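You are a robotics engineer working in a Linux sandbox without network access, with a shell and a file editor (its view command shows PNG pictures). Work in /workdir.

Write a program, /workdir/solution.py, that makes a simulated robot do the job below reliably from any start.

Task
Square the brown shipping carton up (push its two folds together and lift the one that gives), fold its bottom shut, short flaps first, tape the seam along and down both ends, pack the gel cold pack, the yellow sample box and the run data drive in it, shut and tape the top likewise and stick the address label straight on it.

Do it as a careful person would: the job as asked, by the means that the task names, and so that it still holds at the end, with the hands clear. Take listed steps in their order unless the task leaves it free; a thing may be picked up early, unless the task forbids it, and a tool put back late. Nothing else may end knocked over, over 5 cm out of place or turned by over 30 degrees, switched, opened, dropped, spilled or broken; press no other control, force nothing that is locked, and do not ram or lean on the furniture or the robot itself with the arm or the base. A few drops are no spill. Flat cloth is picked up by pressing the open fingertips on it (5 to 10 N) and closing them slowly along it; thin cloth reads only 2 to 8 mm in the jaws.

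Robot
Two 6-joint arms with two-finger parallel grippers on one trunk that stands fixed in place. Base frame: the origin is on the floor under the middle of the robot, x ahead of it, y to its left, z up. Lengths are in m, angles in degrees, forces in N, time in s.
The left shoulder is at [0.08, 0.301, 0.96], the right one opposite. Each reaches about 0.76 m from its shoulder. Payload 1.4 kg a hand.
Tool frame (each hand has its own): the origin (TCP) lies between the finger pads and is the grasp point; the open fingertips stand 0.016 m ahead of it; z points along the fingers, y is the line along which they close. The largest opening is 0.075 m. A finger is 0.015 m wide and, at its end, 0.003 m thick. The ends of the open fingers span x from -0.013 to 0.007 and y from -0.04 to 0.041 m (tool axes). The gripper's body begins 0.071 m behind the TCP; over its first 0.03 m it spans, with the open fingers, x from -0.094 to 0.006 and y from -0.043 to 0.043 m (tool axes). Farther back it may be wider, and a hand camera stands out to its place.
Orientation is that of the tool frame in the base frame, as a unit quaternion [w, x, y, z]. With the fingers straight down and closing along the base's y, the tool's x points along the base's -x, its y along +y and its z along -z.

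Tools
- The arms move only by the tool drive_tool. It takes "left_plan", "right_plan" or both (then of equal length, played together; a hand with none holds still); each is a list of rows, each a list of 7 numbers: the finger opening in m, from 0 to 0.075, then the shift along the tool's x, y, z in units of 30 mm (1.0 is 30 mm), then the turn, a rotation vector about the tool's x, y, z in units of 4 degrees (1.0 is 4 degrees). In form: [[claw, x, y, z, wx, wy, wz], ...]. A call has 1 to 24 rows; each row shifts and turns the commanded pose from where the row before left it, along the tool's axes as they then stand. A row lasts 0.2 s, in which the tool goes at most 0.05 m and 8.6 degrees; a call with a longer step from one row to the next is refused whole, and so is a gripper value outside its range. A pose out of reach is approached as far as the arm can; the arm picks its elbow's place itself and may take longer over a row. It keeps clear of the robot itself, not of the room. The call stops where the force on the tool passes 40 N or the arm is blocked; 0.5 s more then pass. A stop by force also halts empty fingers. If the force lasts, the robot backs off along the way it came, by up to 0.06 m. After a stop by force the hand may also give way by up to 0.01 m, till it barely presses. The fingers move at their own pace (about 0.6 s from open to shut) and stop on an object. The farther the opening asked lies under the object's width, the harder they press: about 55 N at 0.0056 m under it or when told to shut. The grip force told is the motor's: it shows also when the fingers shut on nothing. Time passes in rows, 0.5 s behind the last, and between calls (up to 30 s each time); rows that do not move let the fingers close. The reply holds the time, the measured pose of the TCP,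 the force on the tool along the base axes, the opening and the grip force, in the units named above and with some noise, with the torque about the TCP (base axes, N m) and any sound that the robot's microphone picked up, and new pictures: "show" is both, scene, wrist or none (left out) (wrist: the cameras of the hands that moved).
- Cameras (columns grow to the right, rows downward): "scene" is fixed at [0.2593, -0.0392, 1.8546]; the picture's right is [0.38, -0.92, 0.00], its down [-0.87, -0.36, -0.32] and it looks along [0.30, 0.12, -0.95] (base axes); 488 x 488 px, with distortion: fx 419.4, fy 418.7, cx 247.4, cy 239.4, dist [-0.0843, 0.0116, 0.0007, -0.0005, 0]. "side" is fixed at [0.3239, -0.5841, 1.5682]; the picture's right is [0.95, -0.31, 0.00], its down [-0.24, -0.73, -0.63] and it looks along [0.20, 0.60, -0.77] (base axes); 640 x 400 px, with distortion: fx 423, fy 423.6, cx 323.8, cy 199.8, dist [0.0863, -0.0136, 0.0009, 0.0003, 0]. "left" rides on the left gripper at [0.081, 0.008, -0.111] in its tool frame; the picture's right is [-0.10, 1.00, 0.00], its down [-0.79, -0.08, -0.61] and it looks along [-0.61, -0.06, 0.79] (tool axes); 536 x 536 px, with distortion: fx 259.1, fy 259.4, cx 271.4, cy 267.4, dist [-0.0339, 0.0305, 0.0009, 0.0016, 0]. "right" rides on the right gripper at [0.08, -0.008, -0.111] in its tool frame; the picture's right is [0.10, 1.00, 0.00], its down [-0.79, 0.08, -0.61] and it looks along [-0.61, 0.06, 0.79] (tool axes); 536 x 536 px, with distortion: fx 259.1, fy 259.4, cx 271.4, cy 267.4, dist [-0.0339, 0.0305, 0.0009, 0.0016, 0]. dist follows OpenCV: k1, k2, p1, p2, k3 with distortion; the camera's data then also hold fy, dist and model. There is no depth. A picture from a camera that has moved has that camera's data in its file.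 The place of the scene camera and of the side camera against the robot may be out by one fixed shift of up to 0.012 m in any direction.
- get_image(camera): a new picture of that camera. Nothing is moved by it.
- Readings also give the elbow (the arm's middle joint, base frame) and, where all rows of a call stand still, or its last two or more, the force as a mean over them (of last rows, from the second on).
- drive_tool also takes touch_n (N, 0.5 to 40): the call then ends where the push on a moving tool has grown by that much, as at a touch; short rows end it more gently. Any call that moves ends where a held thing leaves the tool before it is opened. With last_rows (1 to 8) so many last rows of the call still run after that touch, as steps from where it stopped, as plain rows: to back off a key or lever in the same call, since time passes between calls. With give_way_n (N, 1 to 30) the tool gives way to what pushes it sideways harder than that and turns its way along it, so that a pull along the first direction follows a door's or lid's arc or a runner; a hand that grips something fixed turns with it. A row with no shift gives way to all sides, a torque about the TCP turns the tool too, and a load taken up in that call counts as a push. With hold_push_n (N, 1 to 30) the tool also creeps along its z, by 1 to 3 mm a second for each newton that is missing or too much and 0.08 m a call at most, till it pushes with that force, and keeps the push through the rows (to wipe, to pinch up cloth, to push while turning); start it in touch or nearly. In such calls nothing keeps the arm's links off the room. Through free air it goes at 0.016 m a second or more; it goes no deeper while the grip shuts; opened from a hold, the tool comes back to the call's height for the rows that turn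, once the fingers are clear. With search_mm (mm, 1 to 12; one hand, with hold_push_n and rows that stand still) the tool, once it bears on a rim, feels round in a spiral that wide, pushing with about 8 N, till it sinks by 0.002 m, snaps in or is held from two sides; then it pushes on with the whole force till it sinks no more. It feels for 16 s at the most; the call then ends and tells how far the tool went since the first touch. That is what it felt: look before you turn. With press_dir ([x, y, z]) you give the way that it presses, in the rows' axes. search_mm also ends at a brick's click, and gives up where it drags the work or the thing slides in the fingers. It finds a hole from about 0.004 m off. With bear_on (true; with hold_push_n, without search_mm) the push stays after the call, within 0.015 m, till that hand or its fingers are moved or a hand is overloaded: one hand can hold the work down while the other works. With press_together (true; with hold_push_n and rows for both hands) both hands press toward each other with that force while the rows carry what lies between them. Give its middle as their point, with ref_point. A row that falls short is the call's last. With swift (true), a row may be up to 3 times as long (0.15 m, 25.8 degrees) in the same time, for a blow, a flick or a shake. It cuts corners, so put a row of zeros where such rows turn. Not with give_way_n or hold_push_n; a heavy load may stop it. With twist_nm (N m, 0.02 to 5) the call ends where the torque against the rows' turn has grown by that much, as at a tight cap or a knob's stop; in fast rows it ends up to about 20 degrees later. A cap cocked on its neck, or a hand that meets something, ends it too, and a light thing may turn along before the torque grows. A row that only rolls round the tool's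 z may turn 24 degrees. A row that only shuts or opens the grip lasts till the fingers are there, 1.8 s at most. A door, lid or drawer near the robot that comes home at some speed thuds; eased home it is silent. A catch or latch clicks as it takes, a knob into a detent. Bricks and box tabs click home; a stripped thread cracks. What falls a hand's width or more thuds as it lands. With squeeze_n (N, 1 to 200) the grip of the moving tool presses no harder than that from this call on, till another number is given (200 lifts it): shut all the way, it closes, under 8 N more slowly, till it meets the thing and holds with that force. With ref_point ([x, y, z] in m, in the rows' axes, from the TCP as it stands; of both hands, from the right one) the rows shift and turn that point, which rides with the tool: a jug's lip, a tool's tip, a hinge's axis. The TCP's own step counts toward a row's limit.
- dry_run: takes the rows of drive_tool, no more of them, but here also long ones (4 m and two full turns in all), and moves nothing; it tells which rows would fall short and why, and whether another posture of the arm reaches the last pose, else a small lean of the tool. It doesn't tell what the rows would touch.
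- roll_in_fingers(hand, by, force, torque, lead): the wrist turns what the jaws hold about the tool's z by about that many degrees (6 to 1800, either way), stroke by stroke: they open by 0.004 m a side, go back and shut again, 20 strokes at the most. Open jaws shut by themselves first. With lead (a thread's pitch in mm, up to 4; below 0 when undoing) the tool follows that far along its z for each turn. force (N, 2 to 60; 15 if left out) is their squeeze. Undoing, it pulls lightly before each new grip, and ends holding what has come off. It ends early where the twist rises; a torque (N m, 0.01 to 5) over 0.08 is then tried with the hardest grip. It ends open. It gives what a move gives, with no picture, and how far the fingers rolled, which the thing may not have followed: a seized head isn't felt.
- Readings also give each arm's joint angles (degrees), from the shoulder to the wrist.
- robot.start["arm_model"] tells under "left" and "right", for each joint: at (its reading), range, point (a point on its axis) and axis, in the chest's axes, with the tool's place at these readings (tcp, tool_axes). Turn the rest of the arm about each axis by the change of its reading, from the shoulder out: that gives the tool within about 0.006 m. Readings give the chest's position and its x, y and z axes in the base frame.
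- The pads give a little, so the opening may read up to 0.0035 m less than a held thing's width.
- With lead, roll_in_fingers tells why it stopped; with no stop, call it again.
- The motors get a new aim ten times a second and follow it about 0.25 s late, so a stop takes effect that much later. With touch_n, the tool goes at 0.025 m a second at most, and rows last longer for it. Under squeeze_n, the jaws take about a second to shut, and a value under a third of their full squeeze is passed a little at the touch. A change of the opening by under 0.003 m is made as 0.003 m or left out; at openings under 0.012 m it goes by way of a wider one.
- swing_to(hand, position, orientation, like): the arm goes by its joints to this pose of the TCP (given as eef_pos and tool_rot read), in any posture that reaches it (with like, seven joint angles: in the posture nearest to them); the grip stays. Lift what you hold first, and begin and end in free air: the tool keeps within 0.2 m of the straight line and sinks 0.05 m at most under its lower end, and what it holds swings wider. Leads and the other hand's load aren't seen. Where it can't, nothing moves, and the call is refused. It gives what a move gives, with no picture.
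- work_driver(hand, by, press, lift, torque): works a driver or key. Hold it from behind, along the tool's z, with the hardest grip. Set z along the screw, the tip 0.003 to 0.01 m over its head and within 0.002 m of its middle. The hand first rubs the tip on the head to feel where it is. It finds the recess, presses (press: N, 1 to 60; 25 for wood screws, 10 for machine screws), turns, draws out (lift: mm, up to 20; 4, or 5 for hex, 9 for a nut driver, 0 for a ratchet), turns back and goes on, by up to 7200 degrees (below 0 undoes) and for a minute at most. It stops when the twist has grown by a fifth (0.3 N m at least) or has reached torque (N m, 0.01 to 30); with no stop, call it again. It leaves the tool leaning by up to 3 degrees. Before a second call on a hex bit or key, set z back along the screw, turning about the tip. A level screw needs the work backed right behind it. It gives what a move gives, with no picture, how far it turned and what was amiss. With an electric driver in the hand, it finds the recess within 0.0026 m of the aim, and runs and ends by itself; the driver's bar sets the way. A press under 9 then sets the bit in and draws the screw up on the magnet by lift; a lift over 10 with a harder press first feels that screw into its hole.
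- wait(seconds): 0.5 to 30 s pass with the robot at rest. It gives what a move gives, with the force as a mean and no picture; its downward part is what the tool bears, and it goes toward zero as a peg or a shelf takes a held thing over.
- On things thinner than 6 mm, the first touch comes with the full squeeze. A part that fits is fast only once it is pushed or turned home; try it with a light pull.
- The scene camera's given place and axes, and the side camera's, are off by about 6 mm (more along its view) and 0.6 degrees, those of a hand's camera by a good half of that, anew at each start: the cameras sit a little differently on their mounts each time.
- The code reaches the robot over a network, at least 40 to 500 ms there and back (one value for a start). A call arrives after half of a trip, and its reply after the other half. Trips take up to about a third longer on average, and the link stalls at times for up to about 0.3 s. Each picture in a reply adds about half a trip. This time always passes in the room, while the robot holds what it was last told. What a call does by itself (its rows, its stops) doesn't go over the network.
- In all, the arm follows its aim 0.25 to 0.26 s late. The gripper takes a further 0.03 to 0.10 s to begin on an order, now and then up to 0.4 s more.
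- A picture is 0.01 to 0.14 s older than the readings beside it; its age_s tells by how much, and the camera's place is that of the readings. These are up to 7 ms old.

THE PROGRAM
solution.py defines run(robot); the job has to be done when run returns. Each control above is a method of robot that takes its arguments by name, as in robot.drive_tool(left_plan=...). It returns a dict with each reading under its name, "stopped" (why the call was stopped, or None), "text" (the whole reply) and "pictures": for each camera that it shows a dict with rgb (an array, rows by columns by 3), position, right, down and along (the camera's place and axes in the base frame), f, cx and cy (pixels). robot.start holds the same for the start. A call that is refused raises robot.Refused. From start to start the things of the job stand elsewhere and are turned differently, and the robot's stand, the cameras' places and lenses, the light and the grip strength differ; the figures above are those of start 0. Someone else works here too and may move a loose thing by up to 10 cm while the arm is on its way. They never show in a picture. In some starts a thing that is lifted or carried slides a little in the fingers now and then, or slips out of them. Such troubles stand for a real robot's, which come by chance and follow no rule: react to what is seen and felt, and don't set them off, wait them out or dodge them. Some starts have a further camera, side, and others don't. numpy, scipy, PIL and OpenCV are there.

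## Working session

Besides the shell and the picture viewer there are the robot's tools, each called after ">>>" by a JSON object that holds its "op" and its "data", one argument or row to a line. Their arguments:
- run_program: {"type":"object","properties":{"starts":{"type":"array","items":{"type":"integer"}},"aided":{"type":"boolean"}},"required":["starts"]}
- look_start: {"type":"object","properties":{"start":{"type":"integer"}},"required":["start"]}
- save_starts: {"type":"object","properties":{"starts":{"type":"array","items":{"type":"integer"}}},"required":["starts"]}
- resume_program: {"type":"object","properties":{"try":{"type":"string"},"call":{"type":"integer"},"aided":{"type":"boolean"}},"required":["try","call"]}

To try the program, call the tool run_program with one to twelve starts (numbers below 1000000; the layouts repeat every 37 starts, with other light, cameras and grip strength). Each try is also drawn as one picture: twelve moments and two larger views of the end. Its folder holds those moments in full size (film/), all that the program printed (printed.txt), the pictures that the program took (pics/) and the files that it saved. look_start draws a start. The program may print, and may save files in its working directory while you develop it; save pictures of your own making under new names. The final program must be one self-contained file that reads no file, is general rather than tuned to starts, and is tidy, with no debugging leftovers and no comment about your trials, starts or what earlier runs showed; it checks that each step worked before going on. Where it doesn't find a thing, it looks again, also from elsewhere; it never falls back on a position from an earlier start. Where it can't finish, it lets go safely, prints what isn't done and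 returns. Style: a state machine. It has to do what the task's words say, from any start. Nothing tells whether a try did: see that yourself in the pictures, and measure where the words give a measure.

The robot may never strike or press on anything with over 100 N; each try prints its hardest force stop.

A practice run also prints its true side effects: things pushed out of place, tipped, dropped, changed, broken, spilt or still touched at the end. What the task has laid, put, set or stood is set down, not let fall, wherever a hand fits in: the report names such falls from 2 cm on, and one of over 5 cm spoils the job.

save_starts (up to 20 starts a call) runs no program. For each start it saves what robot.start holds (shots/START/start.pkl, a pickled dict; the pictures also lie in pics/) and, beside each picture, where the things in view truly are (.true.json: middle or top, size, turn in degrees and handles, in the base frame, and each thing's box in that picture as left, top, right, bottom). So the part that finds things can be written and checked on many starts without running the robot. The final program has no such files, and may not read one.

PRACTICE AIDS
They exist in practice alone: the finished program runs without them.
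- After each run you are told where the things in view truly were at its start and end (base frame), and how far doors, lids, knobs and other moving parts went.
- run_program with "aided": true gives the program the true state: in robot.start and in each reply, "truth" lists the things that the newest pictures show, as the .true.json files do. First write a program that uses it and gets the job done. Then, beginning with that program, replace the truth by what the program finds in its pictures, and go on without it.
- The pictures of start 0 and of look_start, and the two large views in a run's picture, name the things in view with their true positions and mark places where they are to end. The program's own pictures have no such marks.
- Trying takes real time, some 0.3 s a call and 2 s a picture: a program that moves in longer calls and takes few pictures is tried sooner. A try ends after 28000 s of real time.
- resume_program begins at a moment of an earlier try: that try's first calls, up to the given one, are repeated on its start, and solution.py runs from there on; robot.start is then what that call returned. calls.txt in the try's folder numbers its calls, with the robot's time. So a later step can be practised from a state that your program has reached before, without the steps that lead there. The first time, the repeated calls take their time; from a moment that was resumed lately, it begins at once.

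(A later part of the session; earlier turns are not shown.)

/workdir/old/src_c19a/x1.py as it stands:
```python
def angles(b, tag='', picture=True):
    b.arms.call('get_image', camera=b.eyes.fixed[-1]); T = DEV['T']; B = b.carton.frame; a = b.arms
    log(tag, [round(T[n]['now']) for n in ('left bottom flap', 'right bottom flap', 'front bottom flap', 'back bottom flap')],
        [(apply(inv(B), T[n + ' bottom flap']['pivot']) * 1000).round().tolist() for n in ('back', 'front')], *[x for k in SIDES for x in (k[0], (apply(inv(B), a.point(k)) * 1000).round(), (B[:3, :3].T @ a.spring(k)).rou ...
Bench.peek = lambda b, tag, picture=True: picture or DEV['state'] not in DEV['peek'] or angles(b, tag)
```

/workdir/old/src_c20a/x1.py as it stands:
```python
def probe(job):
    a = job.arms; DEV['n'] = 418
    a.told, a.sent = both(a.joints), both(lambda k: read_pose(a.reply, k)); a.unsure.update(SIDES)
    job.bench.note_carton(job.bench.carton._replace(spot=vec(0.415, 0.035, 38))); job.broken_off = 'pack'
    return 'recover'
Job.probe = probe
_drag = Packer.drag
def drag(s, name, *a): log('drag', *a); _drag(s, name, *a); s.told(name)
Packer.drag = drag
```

>>> {"op": "run_program", "data": {
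  "starts": [300,41,59,42],
  "aided": true
}}

```text
start 300: the program ran to its end; ended at 198 s after 92 calls; force stops 0; side effects: none; picture: runs/125_start300/film.png
truly, at the start (base frame, m): brown shipping carton middle [0.413, 0.067, 0.742], turned -55.0 degrees; gel cold pack middle [0.466, 0.517, 0.757], turned -168.0 degrees; brown shipping carton inside top [0.376, 0.042, 0.828], turned -55.0 degrees; yellow sample box middle [0.475, 0.425, 0.765], turned -171.0 degrees; run data drive middle [0.484, 0.334, 0.754], turned -175.0 degrees; address label middle [0.399, -0.475, 0.821], turned -84.0 degrees; brown shipping carton left bottom flap middle [0.319, 0.044, 0.749], turned to 0.0 degrees (shut 90.0, open 0.0); brown shipping carton front bottom flap middle [0.336, 0.013, 0.742], turned to 0.0 degrees (shut 90.0, open 0.0); brown shipping carton left wall middle [0.392, 0.096, 0.749], turned to 2.0 degrees (shut 90.0, open 0.0); brown shipping carton back bottom flap middle [0.434, -0.126, 0.752], turned to 0.0 degrees (shut 90.0, open 0.0); brown shipping carton right bottom flap middle [0.458, -0.152, 0.745], turned to -0.0 degrees (shut 90.0, open 0.0); brown shipping carton back wall middle [0.511, -0.071, 0.752], turned to 178.0 degrees (shut 90.0, open 0.0); brown shipping carton left top flap middle [0.466, 0.148, 0.749], turned to 0.0 degrees (shut 90.0, open 0.0); brown shipping carton front top flap middle [0.489, 0.121, 0.742], turned to 0.0 degrees (shut 90.0, open 0.0); outgoing goods board middle [0.475, 0.425, 0.742], turned -174.0 degrees; brown shipping carton back top flap middle [0.587, -0.017, 0.752], turned to 0.0 degrees (shut 90.0, open 0.0)
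truly, at the end (base frame, m): brown shipping carton middle [0.493, -0.05, 0.742], turned -61.0 degrees; gel cold pack middle [0.466, 0.517, 0.757], turned -168.0 degrees; brown shipping carton inside top [0.454, -0.072, 0.828], turned -61.0 degrees; yellow sample box middle [0.475, 0.425, 0.765], turned -171.0 degrees; run data drive middle [0.484, 0.334, 0.754], turned -175.0 degrees; address label middle [0.399, -0.475, 0.821], turned -84.0 degrees; brown shipping carton back bottom flap middle [0.446, -0.159, 0.899], turned to 0.0 degrees (shut 90.0, open 0.0); brown shipping carton left wall middle [0.451, 0.024, 0.822], turned to 64.9 degrees (shut 90.0, open 0.0); brown shipping carton left top flap middle [0.529, 0.068, 0.822], turned to 0.0 degrees (shut 90.0, open 0.0); brown shipping carton left bottom flap middle [0.372, -0.02, 0.822], turned to 0.0 degrees (shut 90.0, open 0.0); brown shipping carton back wall middle [0.528, -0.113, 0.899], turned to 115.1 degrees (shut 90.0, open 0.0); brown shipping carton right bottom flap middle [0.492, -0.232, 0.82], turned to 0.3 degrees (shut 90.0, open 0.0); brown shipping carton back top flap middle [0.61, -0.067, 0.899], turned to 0.0 degrees (shut 90.0, open 0.0); blue tape gun middle [0.427, -0.317, 0.774], turned 16.0 degrees; brown shipping carton right wall middle [0.57, -0.188, 0.82], turned to 64.9 degrees (shut 90.0, open 0.0); brown shipping carton front bottom flap middle [0.411, -0.096, 0.742], turned to 0.1 degrees (shut 90.0, open 0.0)
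truly, parts that move: brown shipping carton left bottom flap turns from 90 (shut) to 0 (open) degrees: 0 at the start, 0 to 0 on the way, 0 at the end; brown shipping carton front bottom flap turns from 90 (shut) to 0 (open) degrees: 0 at the start, 0 to 0.1 on the way, 0.1 at the end; brown shipping carton left wall turns from 90 (shut) to 0 (open) degrees: 2 at the start, 2 to 127.6 on the way, 64.9 at the end; brown shipping carton back bottom flap turns from 90 (shut) to 0 (open) degrees: 0 at the start, 0 to 0 on the way, 0 at the end; brown shipping carton right bottom flap turns from 90 (shut) to 0 (open) degrees: -0 at the start, -0 to 0.3 on the way, 0.3 at the end; brown shipping carton back wall turns from 90 (shut) to 0 (open) degrees: 178 at the start, 52.4 to 178 on the way, 115.1 at the end; brown shipping carton left top flap turns from 90 (shut) to 0 (open) degrees: 0 at the start, 0 to 0 on the way, 0 at the end; brown shipping carton front top flap turns from 90 (shut) to 0 (open) degrees: 0 at the start, 0 to 0.1 on the way, 0.1 at the end

start 41: the program ran to its end; ended at 153 s after 91 calls; force stops 0; side effects: none; picture: runs/125_start41/film.png
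truly, at the start (base frame, m): brown shipping carton middle [0.413, 0.067, 0.742], turned -55.0 degrees; gel cold pack middle [0.467, 0.517, 0.757], turned -168.0 degrees; brown shipping carton inside top [0.376, 0.041, 0.828], turned -55.0 degrees; yellow sample box middle [0.476, 0.425, 0.765], turned -171.0 degrees; run data drive middle [0.485, 0.333, 0.754], turned -175.0 degrees; address label middle [0.399, -0.475, 0.821], turned -84.0 degrees; label feeder middle [0.425, -0.472, 0.782], turned -84.0 degrees; blue tape gun middle [0.427, -0.317, 0.774], turned 16.0 degrees; packing tool board middle [0.446, -0.395, 0.742], turned -84.0 degrees; brown shipping carton left wall middle [0.392, 0.096, 0.749], turned to 2.0 degrees (shut 90.0, open 0.0); brown shipping carton left top flap middle [0.466, 0.148, 0.749], turned to 0.0 degrees (shut 90.0, open 0.0); brown shipping carton left bottom flap middle [0.319, 0.044, 0.749], turned to 0.0 degrees (shut 90.0, open 0.0); brown shipping carton front top flap middle [0.489, 0.121, 0.742], turned to 0.0 degrees (shut 90.0, open 0.0); outgoing goods board middle [0.476, 0.425, 0.742], turned -174.0 degrees; brown shipping carton front bottom flap middle [0.336, 0.013, 0.742], turned to 0.0 degrees (shut 90.0, open 0.0); brown shipping carton right bottom flap middle [0.457, -0.152, 0.745], turned to -0.0 degrees (shut 90.0, open 0.0)
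truly, at the end (base frame, m): brown shipping carton middle [0.494, -0.059, 0.742], turned -61.0 degrees; gel cold pack middle [0.467, 0.517, 0.757], turned -168.0 degrees; yellow sample box middle [0.476, 0.425, 0.765], turned -171.0 degrees; run data drive middle [0.485, 0.333, 0.754], turned -175.0 degrees; address label middle [0.399, -0.475, 0.821], turned -84.0 degrees; brown shipping carton back bottom flap middle [0.439, -0.154, 0.906], turned to -0.2 degrees (shut 90.0, open 0.0); brown shipping carton left wall middle [0.448, 0.022, 0.825], turned to 70.6 degrees (shut 90.0, open 0.0); brown shipping carton left top flap middle [0.527, 0.066, 0.824], turned to 0.0 degrees (shut 90.0, open 0.0); brown shipping carton left bottom flap middle [0.37, -0.022, 0.825], turned to 0.0 degrees (shut 90.0, open 0.0); brown shipping carton back wall middle [0.521, -0.109, 0.906], turned to 109.4 degrees (shut 90.0, open 0.0); brown shipping carton right bottom flap middle [0.488, -0.233, 0.823], turned to 1.4 degrees (shut 90.0, open 0.0); brown shipping carton back top flap middle [0.603, -0.063, 0.906], turned to 0.0 degrees (shut 90.0, open 0.0); blue tape gun middle [0.427, -0.318, 0.774], turned 16.0 degrees; brown shipping carton right wall middle [0.567, -0.19, 0.823], turned to 70.6 degrees (shut 90.0, open 0.0); brown shipping carton front top flap middle [0.576, -0.014, 0.742], turned to 0.2 degrees (shut 90.0, open 0.0); brown shipping carton front bottom flap middle [0.412, -0.105, 0.742], turned to 0.3 degrees (shut 90.0, open 0.0)
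truly, parts that move: brown shipping carton left wall turns from 90 (shut) to 0 (open) degrees: 2 at the start, 2 to 127.8 on the way, 70.6 at the end; brown shipping carton left top flap turns from 90 (shut) to 0 (open) degrees: 0 at the start, 0 to 0 on the way, 0 at the end; brown shipping carton left bottom flap turns from 90 (shut) to 0 (open) degrees: 0 at the start, 0 to 0 on the way, 0 at the end; brown shipping carton front top flap turns from 90 (shut) to 0 (open) degrees: 0 at the start, 0 to 0.2 on the way, 0.2 at the end; brown shipping carton front bottom flap turns from 90 (shut) to 0 (open) degrees: 0 at the start, 0 to 0.3 on the way, 0.3 at the end; brown shipping carton right bottom flap turns from 90 (shut) to 0 (open) degrees: -0 at the start, -0 to 1.8 on the way, 1.4 at the end; brown shipping carton back bottom flap turns from 90 (shut) to 0 (open) degrees: 0 at the start, -0.2 to 0 on the way, -0.2 at the end; brown shipping carton back wall turns from 90 (shut) to 0 (open) degrees: 178 at the start, 52.2 to 178 on the way, 109.4 at the end

start 59: the program ran to its end; ended at 166 s after 102 calls; force stops 0; side effects: none; picture: runs/125_start59/film.png
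truly, at the start (base frame, m): brown shipping carton middle [0.367, 0.218, 0.742], turned -91.0 degrees; gel cold pack middle [0.412, 0.656, 0.757], turned 142.0 degrees; brown shipping carton inside top [0.323, 0.219, 0.828], turned -91.0 degrees; yellow sample box middle [0.348, 0.59, 0.765], turned 139.0 degrees; run data drive middle [0.284, 0.524, 0.754], turned 135.0 degrees; address label middle [0.4, -0.3, 0.821], turned -85.0 degrees; brown shipping carton back bottom flap middle [0.272, 0.049, 0.752], turned to 0.0 degrees (shut 90.0, open 0.0); brown shipping carton back wall middle [0.366, 0.048, 0.752], turned to 178.0 degrees (shut 90.0, open 0.0); brown shipping carton back top flap middle [0.459, 0.047, 0.752], turned to 0.0 degrees (shut 90.0, open 0.0); brown shipping carton right top flap middle [0.455, 0.012, 0.745], turned to -0.0 degrees (shut 90.0, open 0.0); brown shipping carton front bottom flap middle [0.273, 0.219, 0.742], turned to 0.0 degrees (shut 90.0, open 0.0); brown shipping carton left bottom flap middle [0.278, 0.254, 0.749], turned to 0.0 degrees (shut 90.0, open 0.0); blue tape gun middle [0.43, -0.142, 0.774], turned 15.0 degrees; brown shipping carton left wall middle [0.368, 0.253, 0.749], turned to 2.0 degrees (shut 90.0, open 0.0); brown shipping carton front top flap middle [0.461, 0.217, 0.742], turned to 0.0 degrees (shut 90.0, open 0.0); outgoing goods board middle [0.348, 0.59, 0.742], turned 136.0 degrees
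truly, at the end (base frame, m): brown shipping carton middle [0.398, 0.086, 0.742], turned -73.0 degrees; gel cold pack middle [0.412, 0.656, 0.757], turned 142.0 degrees; yellow sample box middle [0.348, 0.59, 0.765], turned 139.0 degrees; run data drive middle [0.284, 0.524, 0.754], turned 135.0 degrees; address label middle [0.4, -0.3, 0.821], turned -85.0 degrees; brown shipping carton back bottom flap middle [0.336, -0.034, 0.885], turned to 0.0 degrees (shut 90.0, open 0.0); brown shipping carton left bottom flap middle [0.291, 0.13, 0.815], turned to 0.0 degrees (shut 90.0, open 0.0); brown shipping carton right bottom flap middle [0.36, -0.103, 0.812], turned to -0.0 degrees (shut 90.0, open 0.0); brown shipping carton back wall middle [0.425, -0.007, 0.885], turned to 124.6 degrees (shut 90.0, open 0.0); brown shipping carton left wall middle [0.377, 0.156, 0.815], turned to 55.4 degrees (shut 90.0, open 0.0); brown shipping carton right wall middle [0.446, -0.077, 0.813], turned to 55.4 degrees (shut 90.0, open 0.0); brown shipping carton back top flap middle [0.515, 0.02, 0.885], turned to 0.0 degrees (shut 90.0, open 0.0); blue tape gun middle [0.43, -0.142, 0.774], turned 15.0 degrees; brown shipping carton left top flap middle [0.463, 0.181, 0.815], turned to 0.1 degrees (shut 90.0, open 0.0); brown shipping carton front bottom flap middle [0.308, 0.059, 0.742], turned to 0.0 degrees (shut 90.0, open 0.0); label feeder middle [0.426, -0.297, 0.782], turned -85.0 degrees
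truly, parts that move: brown shipping carton back bottom flap turns from 90 (shut) to 0 (open) degrees: 0 at the start, 0 to 0 on the way, 0 at the end; brown shipping carton back wall turns from 90 (shut) to 0 (open) degrees: 178 at the start, 52.9 to 178 on the way, 124.6 at the end; brown shipping carton back top flap turns from 90 (shut) to 0 (open) degrees: 0 at the start, 0 to 0 on the way, 0 at the end; brown shipping carton right top flap turns from 90 (shut) to 0 (open) degrees: -0 at the start, -0 to -0 on the way, 0 at the end; brown shipping carton front bottom flap turns from 90 (shut) to 0 (open) degrees: 0 at the start, 0 to 0 on the way, 0 at the end; brown shipping carton left bottom flap turns from 90 (shut) to 0 (open) degrees: 0 at the start, 0 to 0 on the way, 0 at the end; brown shipping carton left wall turns from 90 (shut) to 0 (open) degrees: 2 at the start, 2 to 127.1 on the way, 55.4 at the end; brown shipping carton front top flap turns from 90 (shut) to 0 (open) degrees: 0 at the start, 0 to 0.2 on the way, 0.2 at the end

start 42: the program ran to its end; ended at 152 s after 90 calls; force stops 0; side effects: none; picture: runs/125_start42/film.png
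truly, at the start (base frame, m): brown shipping carton middle [0.524, 0.144, 0.742], turned -96.0 degrees; gel cold pack middle [0.47, 0.533, 0.757], turned -106.0 degrees; brown shipping carton inside top [0.48, 0.148, 0.828], turned -96.0 degrees; yellow sample box middle [0.555, 0.498, 0.765], turned -109.0 degrees; run data drive middle [0.64, 0.463, 0.754], turned -113.0 degrees; address label middle [0.464, -0.379, 0.821], turned -92.0 degrees; brown shipping carton back bottom flap middle [0.414, -0.016, 0.752], turned to 0.0 degrees (shut 90.0, open 0.0); brown shipping carton right bottom flap middle [0.415, -0.052, 0.745], turned to -0.0 degrees (shut 90.0, open 0.0); brown shipping carton back wall middle [0.508, -0.025, 0.752], turned to 178.0 degrees (shut 90.0, open 0.0); brown shipping carton right wall middle [0.504, -0.06, 0.745], turned to 2.0 degrees (shut 90.0, open 0.0); brown shipping carton front bottom flap middle [0.431, 0.153, 0.742], turned to 0.0 degrees (shut 90.0, open 0.0); brown shipping carton left bottom flap middle [0.438, 0.187, 0.749], turned to 0.0 degrees (shut 90.0, open 0.0); blue tape gun middle [0.514, -0.227, 0.774], turned 8.0 degrees; brown shipping carton back top flap middle [0.601, -0.034, 0.752], turned to 0.0 degrees (shut 90.0, open 0.0); brown shipping carton left wall middle [0.528, 0.179, 0.749], turned to 2.0 degrees (shut 90.0, open 0.0); outgoing goods board middle [0.555, 0.498, 0.742], turned -112.0 degrees
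truly, at the end (base frame, m): brown shipping carton middle [0.524, 0.007, 0.742], turned -94.0 degrees; gel cold pack middle [0.47, 0.533, 0.757], turned -106.0 degrees; yellow sample box middle [0.555, 0.498, 0.765], turned -109.0 degrees; run data drive middle [0.64, 0.463, 0.754], turned -113.0 degrees; address label middle [0.464, -0.379, 0.821], turned -92.0 degrees; brown shipping carton back bottom flap middle [0.424, -0.081, 0.887], turned to 0.0 degrees (shut 90.0, open 0.0); brown shipping carton right bottom flap middle [0.423, -0.155, 0.813], turned to -0.0 degrees (shut 90.0, open 0.0); brown shipping carton back wall middle [0.518, -0.087, 0.887], turned to 123.8 degrees (shut 90.0, open 0.0); brown shipping carton left bottom flap middle [0.439, 0.087, 0.815], turned to 0.0 degrees (shut 90.0, open 0.0); brown shipping carton right wall middle [0.513, -0.161, 0.813], turned to 56.2 degrees (shut 90.0, open 0.0); brown shipping carton left wall middle [0.529, 0.081, 0.815], turned to 56.2 degrees (shut 90.0, open 0.0); blue tape gun middle [0.514, -0.227, 0.774], turned 8.0 degrees; brown shipping carton back top flap middle [0.611, -0.093, 0.887], turned to 0.0 degrees (shut 90.0, open 0.0); label feeder middle [0.49, -0.38, 0.782], turned -92.0 degrees; brown shipping carton right top flap middle [0.603, -0.167, 0.813], turned to -0.0 degrees (shut 90.0, open 0.0); brown shipping carton front bottom flap middle [0.43, 0.013, 0.742], turned to 0.1 degrees (shut 90.0, open 0.0)
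truly, parts that move: brown shipping carton back bottom flap turns from 90 (shut) to 0 (open) degrees: 0 at the start, 0 to 0 on the way, 0 at the end; brown shipping carton right bottom flap turns from 90 (shut) to 0 (open) degrees: -0 at the start, -0 to -0 on the way, -0 at the end; brown shipping carton back wall turns from 90 (shut) to 0 (open) degrees: 178 at the start, 53.1 to 178 on the way, 123.8 at the end; brown shipping carton right wall turns from 90 (shut) to 0 (open) degrees: 2 at the start, 2 to 126.9 on the way, 56.2 at the end; brown shipping carton front bottom flap turns from 90 (shut) to 0 (open) degrees: 0 at the start, 0 to 0.1 on the way, 0.1 at the end; brown shipping carton left bottom flap turns from 90 (shut) to 0 (open) degrees: 0 at the start, 0 to 0 on the way, 0 at the end; brown shipping carton back top flap turns from 90 (shut) to 0 (open) degrees: 0 at the start, 0 to 0 on the way, 0 at the end; brown shipping carton left wall turns from 90 (shut) to 0 (open) degrees: 2 at the start, 2 to 126.9 on the way, 56.2 at the end
```

>>> {"op": "resume_program", "data": {
  "try": "123_start303",
  "call": 699,
  "aided": true
}}

```text
start 303: the program crashed; ended at 1041 s after 0 calls; force stops 0; side effects: none; picture: runs/126_start303/film.png
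truly, at the start (base frame, m): brown shipping carton middle [0.466, 0.107, 0.742], turned -107.0 degrees; gel cold pack middle [0.536, 0.487, 0.757], turned 127.0 degrees; brown shipping carton inside top [0.424, 0.12, 0.828], turned -107.0 degrees; yellow sample box middle [0.456, 0.441, 0.765], turned 123.0 degrees; run data drive middle [0.376, 0.395, 0.754], turned 119.0 degrees; address label middle [0.391, -0.421, 0.821], turned -88.0 degrees; brown shipping carton back bottom flap middle [0.327, -0.028, 0.752], turned to 0.0 degrees (shut 90.0, open 0.0); brown shipping carton left bottom flap middle [0.39, 0.167, 0.749], turned to 0.0 degrees (shut 90.0, open 0.0); brown shipping carton front bottom flap middle [0.376, 0.134, 0.742], turned to 0.0 degrees (shut 90.0, open 0.0); outgoing goods board middle [0.456, 0.441, 0.742], turned 120.0 degrees; brown shipping carton back wall middle [0.417, -0.056, 0.752], turned to 178.0 degrees (shut 90.0, open 0.0); brown shipping carton left wall middle [0.476, 0.141, 0.749], turned to 2.0 degrees (shut 90.0, open 0.0); brown shipping carton back top flap middle [0.507, -0.083, 0.752], turned to 0.0 degrees (shut 90.0, open 0.0); brown shipping carton left top flap middle [0.563, 0.115, 0.749], turned to 0.0 degrees (shut 90.0, open 0.0); blue tape gun middle [0.429, -0.265, 0.774], turned 12.0 degrees; brown shipping carton front top flap middle [0.556, 0.08, 0.742], turned to 0.0 degrees (shut 90.0, open 0.0)
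truly, at the end (base frame, m): brown shipping carton middle [0.483, 0.15, 0.792], turned -57.0 degrees; gel cold pack middle [0.446, 0.116, 0.759], turned -57.0 degrees; brown shipping carton inside top [0.41, 0.103, 0.748], turned -57.0 degrees; yellow sample box middle [0.378, 0.076, 0.767], turned 122.0 degrees; run data drive middle [0.434, 0.128, 0.78], turned 123.0 degrees; address label middle [0.391, -0.421, 0.821], turned -88.0 degrees; brown shipping carton left top flap middle [0.346, 0.201, 0.882], turned to 1.4 degrees (shut 90.0, open 0.0); brown shipping carton back top flap middle [0.344, 0.052, 0.886], turned to 4.3 degrees (shut 90.0, open 0.0); brown shipping carton right top flap middle [0.478, -0.001, 0.882], turned to 1.5 degrees (shut 90.0, open 0.0); brown shipping carton left wall middle [0.346, 0.202, 0.792], turned to 87.8 degrees (shut 90.0, open 0.0); brown shipping carton front top flap middle [0.483, 0.15, 0.886], turned to -0.0 degrees (shut 90.0, open 0.0); brown shipping carton back wall middle [0.341, 0.05, 0.792], turned to 92.2 degrees (shut 90.0, open 0.0); brown shipping carton right wall middle [0.479, -0.002, 0.792], turned to 87.8 degrees (shut 90.0, open 0.0); brown shipping carton left bottom flap middle [0.37, 0.167, 0.745], turned to 89.8 degrees (shut 90.0, open 0.0); brown shipping carton right bottom flap middle [0.454, 0.033, 0.745], turned to 89.8 degrees (shut 90.0, open 0.0); brown shipping carton back bottom flap middle [0.377, 0.074, 0.742], turned to 90.0 degrees (shut 90.0, open 0.0)
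truly, parts that move: brown shipping carton back bottom flap turns from 90 (shut) to 0 (open) degrees: 0 at the start, -20.8 to 90.3 on the way, 90 at the end; brown shipping carton left bottom flap turns from 90 (shut) to 0 (open) degrees: 0 at the start, 0 to 155.5 on the way, 89.8 at the end; brown shipping carton front bottom flap turns from 90 (shut) to 0 (open) degrees: 0 at the start, -4.9 to 90.3 on the way, 90 at the end; brown shipping carton back wall turns from 90 (shut) to 0 (open) degrees: 178 at the start, 45 to 178 on the way, 92.2 at the end; brown shipping carton left wall turns from 90 (shut) to 0 (open) degrees: 2 at the start, 2 to 135 on the way, 87.8 at the end; brown shipping carton back top flap turns from 90 (shut) to 0 (open) degrees: 0 at the start, 0 to 17.4 on the way, 4.3 at the end; brown shipping carton left top flap turns from 90 (shut) to 0 (open) degrees: 0 at the start, -0.1 to 2.2 on the way, 1.4 at the end; brown shipping carton front top flap turns from 90 (shut) to 0 (open) degrees: 0 at the start, -3.4 to 6.7 on the way, -0 at the end
^^^^^^^^^^^^^^^^^^^^^^^^^^^^^^^^^^^^^^^^^^^^^^^^^^^^^^^^^^^^^^^^^^^^^^^^^^^^^^^^^^^^^^^^^^^^^^^^^^^^^^^^^^^^^^^^^^^^^^^^^^^^^^^^^^^^^^^^^^^^^^^^^^^^^^^^^^^^^^^^^^^^^^^^^^^^^^^^^^^^^^^^^^^^^^^^^^^^^^^^^^^^^^^^^^^^^^^^^^^^^^^^^^^^^^^^^^^^^^^^^^^^^^^^^^^^^^^^^^^^^^^^^^^^^^^^^^^^^^^^^^^^^^^^^^^^^^^^^^^^^^^^^^^^^^^^^^^^^^^^^^^^^^^^^^^^^^^^^^^^^^^^^^^^^^^^^^^^^^^^^^^^^^^^^^^^^^^^^^^^^^^^^^^^^^^^^^^^^^^^^^^^^^^^^^^^^^^^^^^^^^^^^^^^^^^^^^^^^^^^^^^^^^^^^^^^^^^^^^^^^^^^^^^^^^^^^^^^^^^^^^^^^^^^^^^^^^^^^^^^^^^^^^^^^^^^^^^^^^^^^^^^^^^^^^^^^^^^^^^^^^^^^^^^^^^^^^^^^^^^^^^^^^^^^^^^^^^^^^^^^^^^^^^^^^^^^^^^^^^^^^^^^^^^^^^^^^^^^^^^^^^^^^^^^^^^^^^^^^^^^^^^^^^^^^^^^^^^^^^^^^^^^^^^^^^^^^^^^^^^^^^^^^^^^^^^^^^^^^^^^^^^^^^^^^^^^^^^^^^^^^^^^^^^^^^^^^^^^^^^^^^^^^^^^^^^^^^^^^^^^^^^^^^^^^^^^^^^^^^^^^^^^^^^^^^^^^^^^^^^^^^^^^^^^^^^^^^^^^^^^^^^^^^^^^^^^^^^^^^^^^^^^^^^^^^^^^^^^^^^^^^^^^^^^^^^^^^^^^^^^^^^^^^^^^^^^^^^^^^^^^^^^^^^^^^^^^^^^^^^^^^^^^^^^^^^^^^^^^^^^^^^^^^^^^^^^^^^^^^^^^^^^^^^^^^^^^^^^^^^^^^^^^^^^^^^^^^^^^^^^^^^^^^^^^^^^^^^^^^^^^^^^^^^^^^^^^^^^^^^^^^^^^^^^^^^^^^^^^^^^^^^^^^^^^^^^^^^^^^^^^^^^^^^^^^^^^^^^^^^^^^^^^^^^^^^^^^^^^^^^^^^^^^^^^^^^^^^^^^^^^^^^^^^^^^^^^^^^^^^^^^^^^^^^^^^^^^^^^^^^^^^^^^^^^^^^^^^^^^^^^^^^^^^^^^^^^^^^^^^^^^^^^^^^^^^^^^^^^^^^^^^^^^^^^^^^^^^^^^^^^^^^^^^^^^^^^^^^^^^^^^^^^^^^^^^^^^^^^^^^^^^^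^^^^^^^^^^^^^^^^^^^^^^^^^^^^^^^^^^^^^^^^^^^^^^^^^^^^^^^^^^^^^^^^^^^^^^^^^^^^^^^^^^^^^^^^^^^^^^^^^^^^^^^^^^^^^^^^^^^^^^^^^^^^^^^^^^^^^^^^^^^^^^^^^^^^^^^^^^^^^^^^^^^^^^^^^^^^^^^^^^^^^^^^^^^^^^^^^^^^^^^^^^^^^^^^^^^^^^^^^^^^^^^^^^^^^^^^^^^^^^^^^^^^^^^^^^^^^^^^^^^^^^^^^^^^^^^^^^^^^^^^^^^^^^^^^^^^^^^^^^^^^^^^^^^^^^^^^^^^^^^^^^^^^^^^^^^^^^^^^^^^^^^^^^^^^^^^^^^^^^^^^^^^^^^^^^^^^^^^^^^^^^^^^^^^^^^^^^^^^^^^^^^^^^^^^^^^^^^^^^^^^^^^^^^^^^^^^^^^^^^^^^^^^^^^^^^^^^^^^^^^^^^^^^^^^^^^^^^^^^^^^^^^^^^^^^^^^^^^^^^^^^^^^^^^^^^^^^^^^^^^^^^^^^^^^^^^^^^^^^^^^^^^^^^^^^^^^^^^^^^^^^^^^^^^^^^^^^^^^^^^^^^^^^^^^^^^
  File "solution.py", line 2771, in dev_run
    else: _run(robot, saved, stop=('take_gun',), peek=('spread_flaps', 'short_flaps', 'long_flaps'), first='probe', again=3)
          ~~~~^^^^^^^^^^^^^^^^^^^^^^^^^^^^^^^^^^^^^^^^^^^^^^^^^^^^^^^^^^^^^^^^^^^^^^^^^^^^^^^^^^^^^^^^^^^^^^^^^^^^^^^^^^^^^^
  File "solution.py", line 2747, in dev_run
    if saved: state = restore(job, zlib.decompress(base64.b64decode(saved)))
                      ~~~~~~~^^^^^^^^^^^^^^^^^^^^^^^^^^^^^^^^^^^^^^^^^^^^^^^
  File "solution.py", line 2744, in restore
    return dev['state']
           ~~~^^^^^^^^^
KeyError: 'state'
```

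```bash
cd /workdir && cat src/dev.py && cat src/x1.py && cat d.sh
```

```text
import pickle, time, base64, zlib, traceback
from PIL import Image
LOG = open('log.txt', 'w'); DEV = dict(n=0, pic=0, T={}, fresh={})
def log(*a):
    print(*[np.round(x, 3).tolist() if isinstance(x, np.ndarray) else (round(float(x), 3) if isinstance(x, (float, np.floating)) else x) for x in a], file=LOG, flush=True)
_call = Arms.call
def call(s, name, **a):
    try: r = _call(s, name, **a)
    except s.robot.Refused as e: log('  >>refused', name, str(e)[:150]); raise
    DEV['n'] += 1
    for t in r.get('truth', []): k = t['name'].replace('brown shipping carton ', ''); DEV['T'][k] = t; DEV['fresh'][k] = DEV['n']
    extra = [l for l in r['text'].split('\n') if not l.startswith(('time', 'left_', 'right_', 'chest', 'stops so')) and 'allow a turn' not in l and l != 'heard: rip']
    if extra and name != 'get_image': log('  >>#%d' % DEV['n'], [e[:200] for e in extra])
    for c, p in (r.get('pictures') or {}).items():
        DEV['pic'] += 1; f = 'p%03d_%s' % (DEV['pic'], c); Image.fromarray(p['rgb']).save(f + '.png', compress_level=1)
        pickle.dump(dict({k: v for k, v in p.items() if k != 'rgb'}, r={k: v for k, v in s.reply.items() if k not in ('pictures', 'arm_model')}, T=DEV['T'], fresh=DEV['fresh'], n=DEV['n'], state=DEV.get('state'), faults=FAULTS, mount=DEV['job'].bench.eyes.mount, load=s.room.load), open(f + '.pkl', 'wb'))
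    return r
Arms.call = call
def true_spot(n):
    T = DEV['T']; k = {'flat carton': 'brown shipping carton', 'tape gun': 'blue tape gun', 'leaflet': 'carton leaflet'}.get(n, n)
    if k not in T or DEV['fresh'][k] < DEV['n'] - 4: return None
    t = T[k]
    if n == 'tape gun': return vec(*t['handles'][0][:2], heading(np.array(t['centre']) - t['handles'][0]) - 10.5)
    x = vec(*t['centre'][:2], t['yaw'] + (0 if n in GOODS else 90))
    return spot(on_table(x) @ pose((-0.091, 0, 0))) if n == 'leaflet' else x
def told(s, n, F):
    x, score, doubt, share = find.last; t = true_spot(n); e = None if t is None else vec(*(x - t)[:2] * 1000, wrap(x[2] - t[2], 180)).round()
    log('!! find' if F is None or (e is not None and np.abs(e).max() > 7) else 'find', n, 'p%d' % DEV['pic'], x, 'err', e, round(float(score), 2), round(float(share), 2), F is not None)
Bench.told = told

def true_carton():
    """(description, frame of the wall centre with x toward the top flaps)"""
    T = DEV['T']; f = lambda n: round(T[n]['now']) if n in T and DEV['fresh'][n] > DEV['n'] - 5 else None
    if 'back wall' not in T: return []
    c = T['brown shipping carton']; i = T.get('inside'); o = ['wall', f('back wall') and 180 - f('back wall')]
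    if c['centre'][2] < 0.76: o = ['front', vec(*c['centre'][:2], wrap(c['yaw'] + 90, 180))] + o
    elif i: o = ['in', vec(*i['top'], wrap(i['yaw'] + 90 - 30, 180) + 30), 'tilt', c.get('tilt')] + o
    for e in ('bottom', 'top'):
        a = [f('%s %s flap' % (n, e)) for n in ('left', 'right', 'front', 'back')]
        if any(a): o += [e[0], a]
    return o
def told_carton(s, c, share): log('SEE', 'p%d' % DEV['pic'], type(c).__name__, c.spot, np.round(c.angles), round(float(share), 2), 'sk', round(find_carton.askew * 57), '|', *true_carton())
def peek(s, tag, picture=True):
    a, B = s.arms, s.carton.frame
    if not DEV.get('peek') or DEV['state'] not in DEV['peek']: return
    if picture: a.call('get_image', camera=s.eyes.fixed[-1])
    log('  ', tag, *[x for k in SIDES for x in (k[0], (apply(inv(B), a.point(k)) * 1000).round(), (B[:3, :3].T @ a.spring(k)).round())], *(['p%d' % DEV['pic']] + true_carton() if picture else []))
Bench.told_carton, Bench.peek = told_carton, peek
def told_item(s, n):
    b = s.bench; b.eyes.look('left'); t = DEV['T'][n]; B = b.carton.frame
    log('item', n[:6], 'p%d' % DEV['pic'], (apply(inv(B), t['centre']) * 1000).round(), 'yaw', round(wrap(t['yaw'] - b.carton.spot[2] - 90, 180)), 'tilt', t.get('tilt'), t.get('foot_top_z'), 'tcp', (apply(inv(B), s.arms.at('left')[:3, 3]) * 1000).round(), s.arms.spring('left').round(), DEV['n'] - DEV['fresh'][n], *true_carton()[:2])
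def told_label(s, tag):
    b = s.bench; tag == 'true' or b.eyes.look(b.eyes.fixed[-1]); t = DEV['T']['address label']; B = b.carton.frame if tag not in ('pinched', 'out') else b.places['address label']
    log('label', tag, 'p%d' % DEV['pic'], (apply(inv(B), t['centre']) * 1000).round(), 'yaw', round(wrap(t['yaw'] - heading(B[:3, 0]), 90)), 'tilt', t.get('tilt'), 'tcp', (apply(inv(B), s.arms.at('right')[:3, 3]) * 1000).round(), s.arms.width('right'), s.arms.spring('right').round(), DEV['n'] - DEV['fresh']['address label'])
Packer.told, Labeller.told = told_item, told_label
def parts(job): return dict(job=job, bench=job.bench, arms=job.arms, room=job.bench.room, eyes=job.bench.eyes, **{k: v for k, v in vars(job).items() if k in ('gun', 'packer', 'labeller', 'taper')})
def plain(v): return not (hasattr(v, '__dict__') and not isinstance(v, (dict, tuple)))
def snapshot(job):
    d = {n: {k: (('@', type(v).__name__, tuple(v)) if isinstance(v, Carton) else v) for k, v in vars(o).items() if plain(v) and k not in ('reply', 'robot', 'views', 'entries', 'things')} for n, o in parts(job).items()}
    return pickle.dumps((d, FAULTS, {k: v for k, v in DEV.items() if k in ('n', 'pic', 'T', 'fresh', 'state')}))
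def restore(job, data):
    d, faults, dev = pickle.loads(data); FAULTS.update(faults); DEV.update(dev)
    for n, o in parts(job).items():
        for k, v in d.get(n, {}).items(): setattr(o, k, globals()[v[1]](*v[2]) if isinstance(v, tuple) and len(v) == 3 and isinstance(v[0], str) else v)
    return dev['state']
def dev_run(robot, saved=None, stop=(), peek=(), first=None, again=0, most=3):
    DEV['job'] = job = Job(robot); state = 'survey'; t0 = time.time()
    if saved: state = restore(job, zlib.decompress(base64.b64decode(saved)))
    state = first or state; DEV['peek'] = peek; DEV['again'] = again
    try:
        while state != 'done':
            DEV['state'] = state; open('s%04d_%s.pk' % (DEV['n'], state), 'wb').write(snapshot(job))
            log('STATE', state, '#%d' % DEV['n'], 'sim', round(job.arms.reply['time']), 'real', round(time.time() - t0), 'cpu', round(time.process_time()))
            if state in stop or job.visits[state] >= most + 3 * (state in ('square', 'take_gun', 'pack', 'short_flaps')): break
            state = job.step(state)
    except Exception: log('!! END', traceback.format_exc()[-500:])
    log('END', state, '#%d' % DEV['n'], 'real', round(time.time() - t0))
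_bend = Squarer.bend
def bend(s): raise GiveUp('test over')
Squarer.bend = bend
_peek = Bench.peek
Bench.peek = lambda s, tag, picture=True: _peek(s, tag, picture and DEV['state'] != 'square' or tag == (22, 0.018))
def probe(job):
    a = job.arms; DEV['n'] = 699
    a.told, a.sent = both(a.joints), both(lambda k: read_pose(a.reply, k)); a.unsure.update(SIDES); a.claw = both(lambda k: 0.0)
    job.broken_off = 'short_flaps'
    return 'recover'
Job.probe = probe
_run = dev_run
def dev_run(robot, saved):
    if robot.start['time'] < 1: _run(robot, None, stop=('stand_up',), peek=('square',), again=3)
    else: _run(robot, saved, stop=('take_gun',), peek=('spread_flaps', 'short_flaps', 'long_flaps'), first='probe', again=3)
#!/bin/bash
# d.sh [-r RUN@CALL] "python kwargs for dev_run"
cd /workdir; S=None
if [ "$1" = -r ]; then S=$(python3 -c "
import glob,zlib,base64;r,n='$2'.split('@');print(repr(base64.b64encode(zlib.compress(open(sorted(glob.glob('runs/%s*/s%04d_*.pk'%(r,int(n))),key=__import__('os').path.getmtime)[-1],'rb').read())).decode()))"); shift 2; fi
printf '\ndef run(robot): dev_run(robot, %s, %s)\n' "$S" "$1" > /tmp/run.py; ./b.sh $2 /tmp/run.py
```

```bash
cd /workdir && sed -i "s/    return dev\['state'\]/    return dev.get('state')/" src/dev.py && ./d.sh -r 123_start303@699 "" src/x1.py && tail -c 600 solution.py | cut -c1-300; cat src/job.py
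```

```text
LfptjVEVuwCjz/wxJ1nt5cJ71S6zZHt+OMFN6Zha2j+P9EhKU0pC8DRzxdXjJz2Av9ETPNszl4GIusbUjdmnuKj09df2FX/vnhmY2f90NGzcG5HUGac08GdMEZnwP/9aZyx0xZ0bWRHm0ErTotytMlq4whlx02U0myy2XBRSonuNTrExLzw8okIYiqhxtHJoFU0DM+n9P3EE4qQzYdV+2hiG3h0/5Fl5VtW9eFiolsPnYulY94BQhBKCrSswmpCl1g6m93NQgjy1hqXFGJjzmyIZPmWtkvt1xfFge/+HZSbc


class Job:
    """The state machine: each state does one step, checks it, and names the next state."""

    def __init__(self, robot):
        self.bench = bench = Bench(robot)
        self.arms, self.mover, self.folder, self.gun = bench.arms, Mover(bench), Folder(bench), Gun(bench)
        self.squarer, self.taper, self.packer, self.labeller = Squarer(bench), Taper(bench, self.gun), Packer(bench), Labeller(bench)
        self.visits, self.broken_off, self.uncreased, self.setbacks = Counter(), None, SIDES, 0
        self.to_do = ["square the carton up", "shut and tape its bottom", *("pack the " + name for name in GOODS),
                      "shut and tape its top", "stick the label on", "put the tape gun back"]

    def tick_off(self, part):
        if part in self.to_do:
            self.to_do.remove(part)
            self.visits, self.setbacks = Counter(), 0

    def survey(self):
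        self.bench.survey()
        return "square"

    def square(self):
        angle = self.bench.carton.angles[0]
        if angle < 30:
            self.squarer.make_room()
            self.squarer.open(min(1.3, 0.9 + 0.1 * self.visits["square"]))
        elif angle < 84:
            self.squarer.bend()
        else:
            self.tick_off("square the carton up")
            return "stand_up"
        return "square"

    def foldable(self, x):
        """How well the open tube stands at a spot for its first folds."""
        return min(self.folder.plan(Inverted(x, (0,) * 4), SHORT, locking)[0] for locking in (True, False))

    def stand_up(self):
        lying = self.bench.carton
        goal, _ = self.mover.station(lambda x: min(self.foldable(x), self.mover.plan_tip(x)[0]), range(-10, 41, 5))
        self.mover.tip(goal)
        return "lock_walls" if self.bench.see_carton(Inverted(goal, (0,) * 4), lying).HEIGHT else "square"

    def lock_walls(self):
        """The short flaps are bent in between the long ones, where they keep the walls square."""
        self.mover.bring(self.foldable, range(-10, 41, 5))
        self.folder.fold(SHORT, vec(66, 66))
        return "lock_walls" if self.bench.carton.is_loose() else "short_flaps"

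    def short_flaps(self):
        """The short flaps are bent far in, so that they spring back no higher than level."""
        box = self.bench.carton
        next_up = SIDES if box.LEGS else self.uncreased[-1:]
        if not box.LEGS and self.packer.jutting(next_up[0])[0] > self.free_jut():
            return "shift_goods"
        self.mover.bring(lambda x: self.folder.plan(box._replace(spot=x), SHORT)[0], range(-10, 41, 5))
        reached = self.folder.fold(SHORT, vec(*(158 if side in next_up else 118 for side in SIDES)))
        if reached.max() < 45:
            return "spread_flaps"
        lacks = np.maximum(151 - reached, np.minimum(82 - self.bench.carton.flaps(SHORT), 8))
        self.uncreased = [side for side, lack in zip(SIDES, lacks) if side in self.uncreased and lack > 3 * self.setbacks]
        self.setbacks += any(side in self.uncreased for side in next_up)
        return "short_flaps" if self.uncreased else "long_flaps"

    def spread_flaps(self):
        box = self.bench.carton
        self.mover.bring(lambda x: self.folder.plan_spread(box._replace(spot=x))[0], range(-10, 41, 5))
        self.folder.spread(min(55, 28 + 8 * self.visits["spread_flaps"]))
        return "short_flaps"

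    def free_jut(self):
        """How far the goods may reach from the middle toward a short flap that is to swing past it."""
        return 0.049 - 0.005 * self.setbacks

    def shift_goods(self):
        box, (_, name) = self.bench.carton, self.packer.jutting(self.uncreased[-1])
        self.mover.bring(lambda x: min(1.5 * self.packer.plan_shift(box._replace(spot=x), self.packer.tops[name])[0],
                                       self.folder.plan(box._replace(spot=x), SHORT)[0]), range(-10, 41, 5))
        self.packer.shift(self.uncreased[-1], self.free_jut())
        return "short_flaps"

    def long_flaps(self):
        box = self.bench.carton
        self.mover.bring(lambda x: min(self.taper.plan(box._replace(spot=x))[0], self.folder.plan(box._replace(spot=x), LONG)[0]),
                         range(42, 82, 3), self.taper.limits)
        if self.bench.carton.flaps(LONG).min() > 36:
            return "take_gun"
        jammed = self.folder.fold(LONG, vec(90, 90)).min() < 60 and self.bench.carton.flaps(LONG).max() < 25
        self.uncreased, self.setbacks = SIDES, self.setbacks + jammed
        return "short_flaps" if jammed else "long_flaps"

    def take_gun(self):
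        """A gun that can't be taken the other way round where it lies is first laid where it can."""
        if self.gun.park is None:
            self.gun.find_park()
        if self.gun.in_hand() or self.gun.ratings(self.bench.sight("tape gun", "right")[None], REVERSED).max() < 0:
            self.gun.lay(self.gun.park)
            return "take_gun"
        self.gun.take(REVERSED)
        return "tape"

    def tape(self):
        if not self.gun.in_hand():
            return "take_gun"
        self.gun.measure()
        if self.gun.droop() > Gun.MOST_DROOP or self.taper.plan(self.bench.carton)[0] < -0.05 * self.visits["tape"]:
            self.gun.lay(self.gun.park)
            return "long_flaps"
        self.taper.tape()
        return "park_gun"

    def park_gun(self):
        self.gun.lay(self.gun.park)
        box = self.bench.see_carton()
        if box.flaps(LONG).min() < 70 or not self.taper.holds():
            return "long_flaps"
        self.tick_off("shut and tape its " + ("bottom" if box.LEGS else "top"))
        return "turn_over" if box.LEGS else "take_label"

    def handy(self, x):
        """How well the open carton stands at a spot for being packed and for its first folds."""
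        box = Upright(x, (0,) * 4)
        return min(self.packer.rating(box), self.folder.plan(box, SHORT)[0])

    def turn_over(self):
        """Lifted between two fingertips near its open end, the carton swings upright by its own weight."""
        box, grips = self.bench.carton, both(lambda side: on_wall(SHORT[side], -0.033, -SIGN[side] * 0.007))
        lift, land = TABLE + vec(0.1825, Upright.HEIGHT + 0.033) - apply(box.frame, grips["left"][0])[2]
        self.mover.bring(lambda x: self.mover.plan(grips, x, lift, land, box._replace(spot=x))[0], range(10, 46, 5))
        goal, _ = self.mover.station(lambda x: min(0.55 + 0.3 * self.handy(x), self.mover.plan(grips, x, lift, land)[0]),
                                     range(-10, 66, 5))
        self.mover.convey(grips, goal, 6.5, lift, land)
        self.bench.note_carton(Upright(goal, (0,) * 4))
        return "turn_over" if self.bench.see_way_up().LEGS else "pack"

    def pack(self):
        for name in self.packer.contents():
            self.tick_off("pack the " + name)
        if len(self.packer.packed) == len(GOODS):
            self.packer.see_tops()
            return "short_flaps"
        if "left" in self.bench.held:
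            self.packer.place()
        else:
            self.mover.bring(self.handy, range(-10, 41, 5))
            self.bench.stand_aside("right")
            self.packer.fetch()
        return "pack"

    def take_label(self):
        box, pinch = self.bench.carton, self.labeller.plan_draw()[1]
        self.mover.bring(lambda x: self.labeller.plan(box._replace(spot=x), pinch)[0], range(10, 82, 5))
        self.labeller.draw()
        return "lay_label"

    def lay_label(self):
        if self.labeller.lay(1.2 ** (self.visits["lay_label"] - 1)):
            return "stick_label"
        return "lay_label" if "right" in self.bench.held else "take_label"

    def stick_label(self):
        self.labeller.stick()
        if self.labeller.on_carton() is None:
            self.labeller.hold(self.labeller.pinch)
            return "lay_label"
        self.tick_off("stick the label on")
        return "tidy"

    def tidy(self):
        self.bench.stand_aside("left")
        if not self.gun.put_back():
            return "tidy"
        self.tick_off("put the tape gun back")
        self.bench.stand_aside("right")
        return "done"

    def recover(self):
        self.bench.withdraw()
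        if self.bench.carton is not None:
            self.bench.see_carton()
        return self.broken_off

    def step(self, state):
        self.visits[state] += 1
        if self.visits[state] > 12:
            raise GiveUp("the step %s didn't succeed" % state)
        try:
            return getattr(self, state)()
        except Again as reason:
            log('!! again', str(reason)); DEV['again'] -= 1 #D
            if DEV['again'] < 0: raise #D
            if state != "recover":
                self.broken_off = state
            return "recover"

    def give_up(self):
        """Set down whatever is held and leave with open hands, as far as each of these can still be done."""
        for act in (self.bench.withdraw, self.packer.put_back, self.tidy, *(lambda side=side: self.bench.let_go(side, 0.075) for side in SIDES)):
            try:
                act()
            except (GiveUp, Again, self.arms.robot.Refused) as reason:
                print("While letting go:", reason)


def run(robot):
    job, state = Job(robot), "survey"
    try:
        while state != "done":
            state = job.step(state)
        print("The carton is packed, taped and labelled.")
    except (GiveUp, robot.Refused) as reason:
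        job.give_up()
        print("Stopped because %s. Not done: %s." % (reason, ", ".join(job.to_do) or "nothing"))
```

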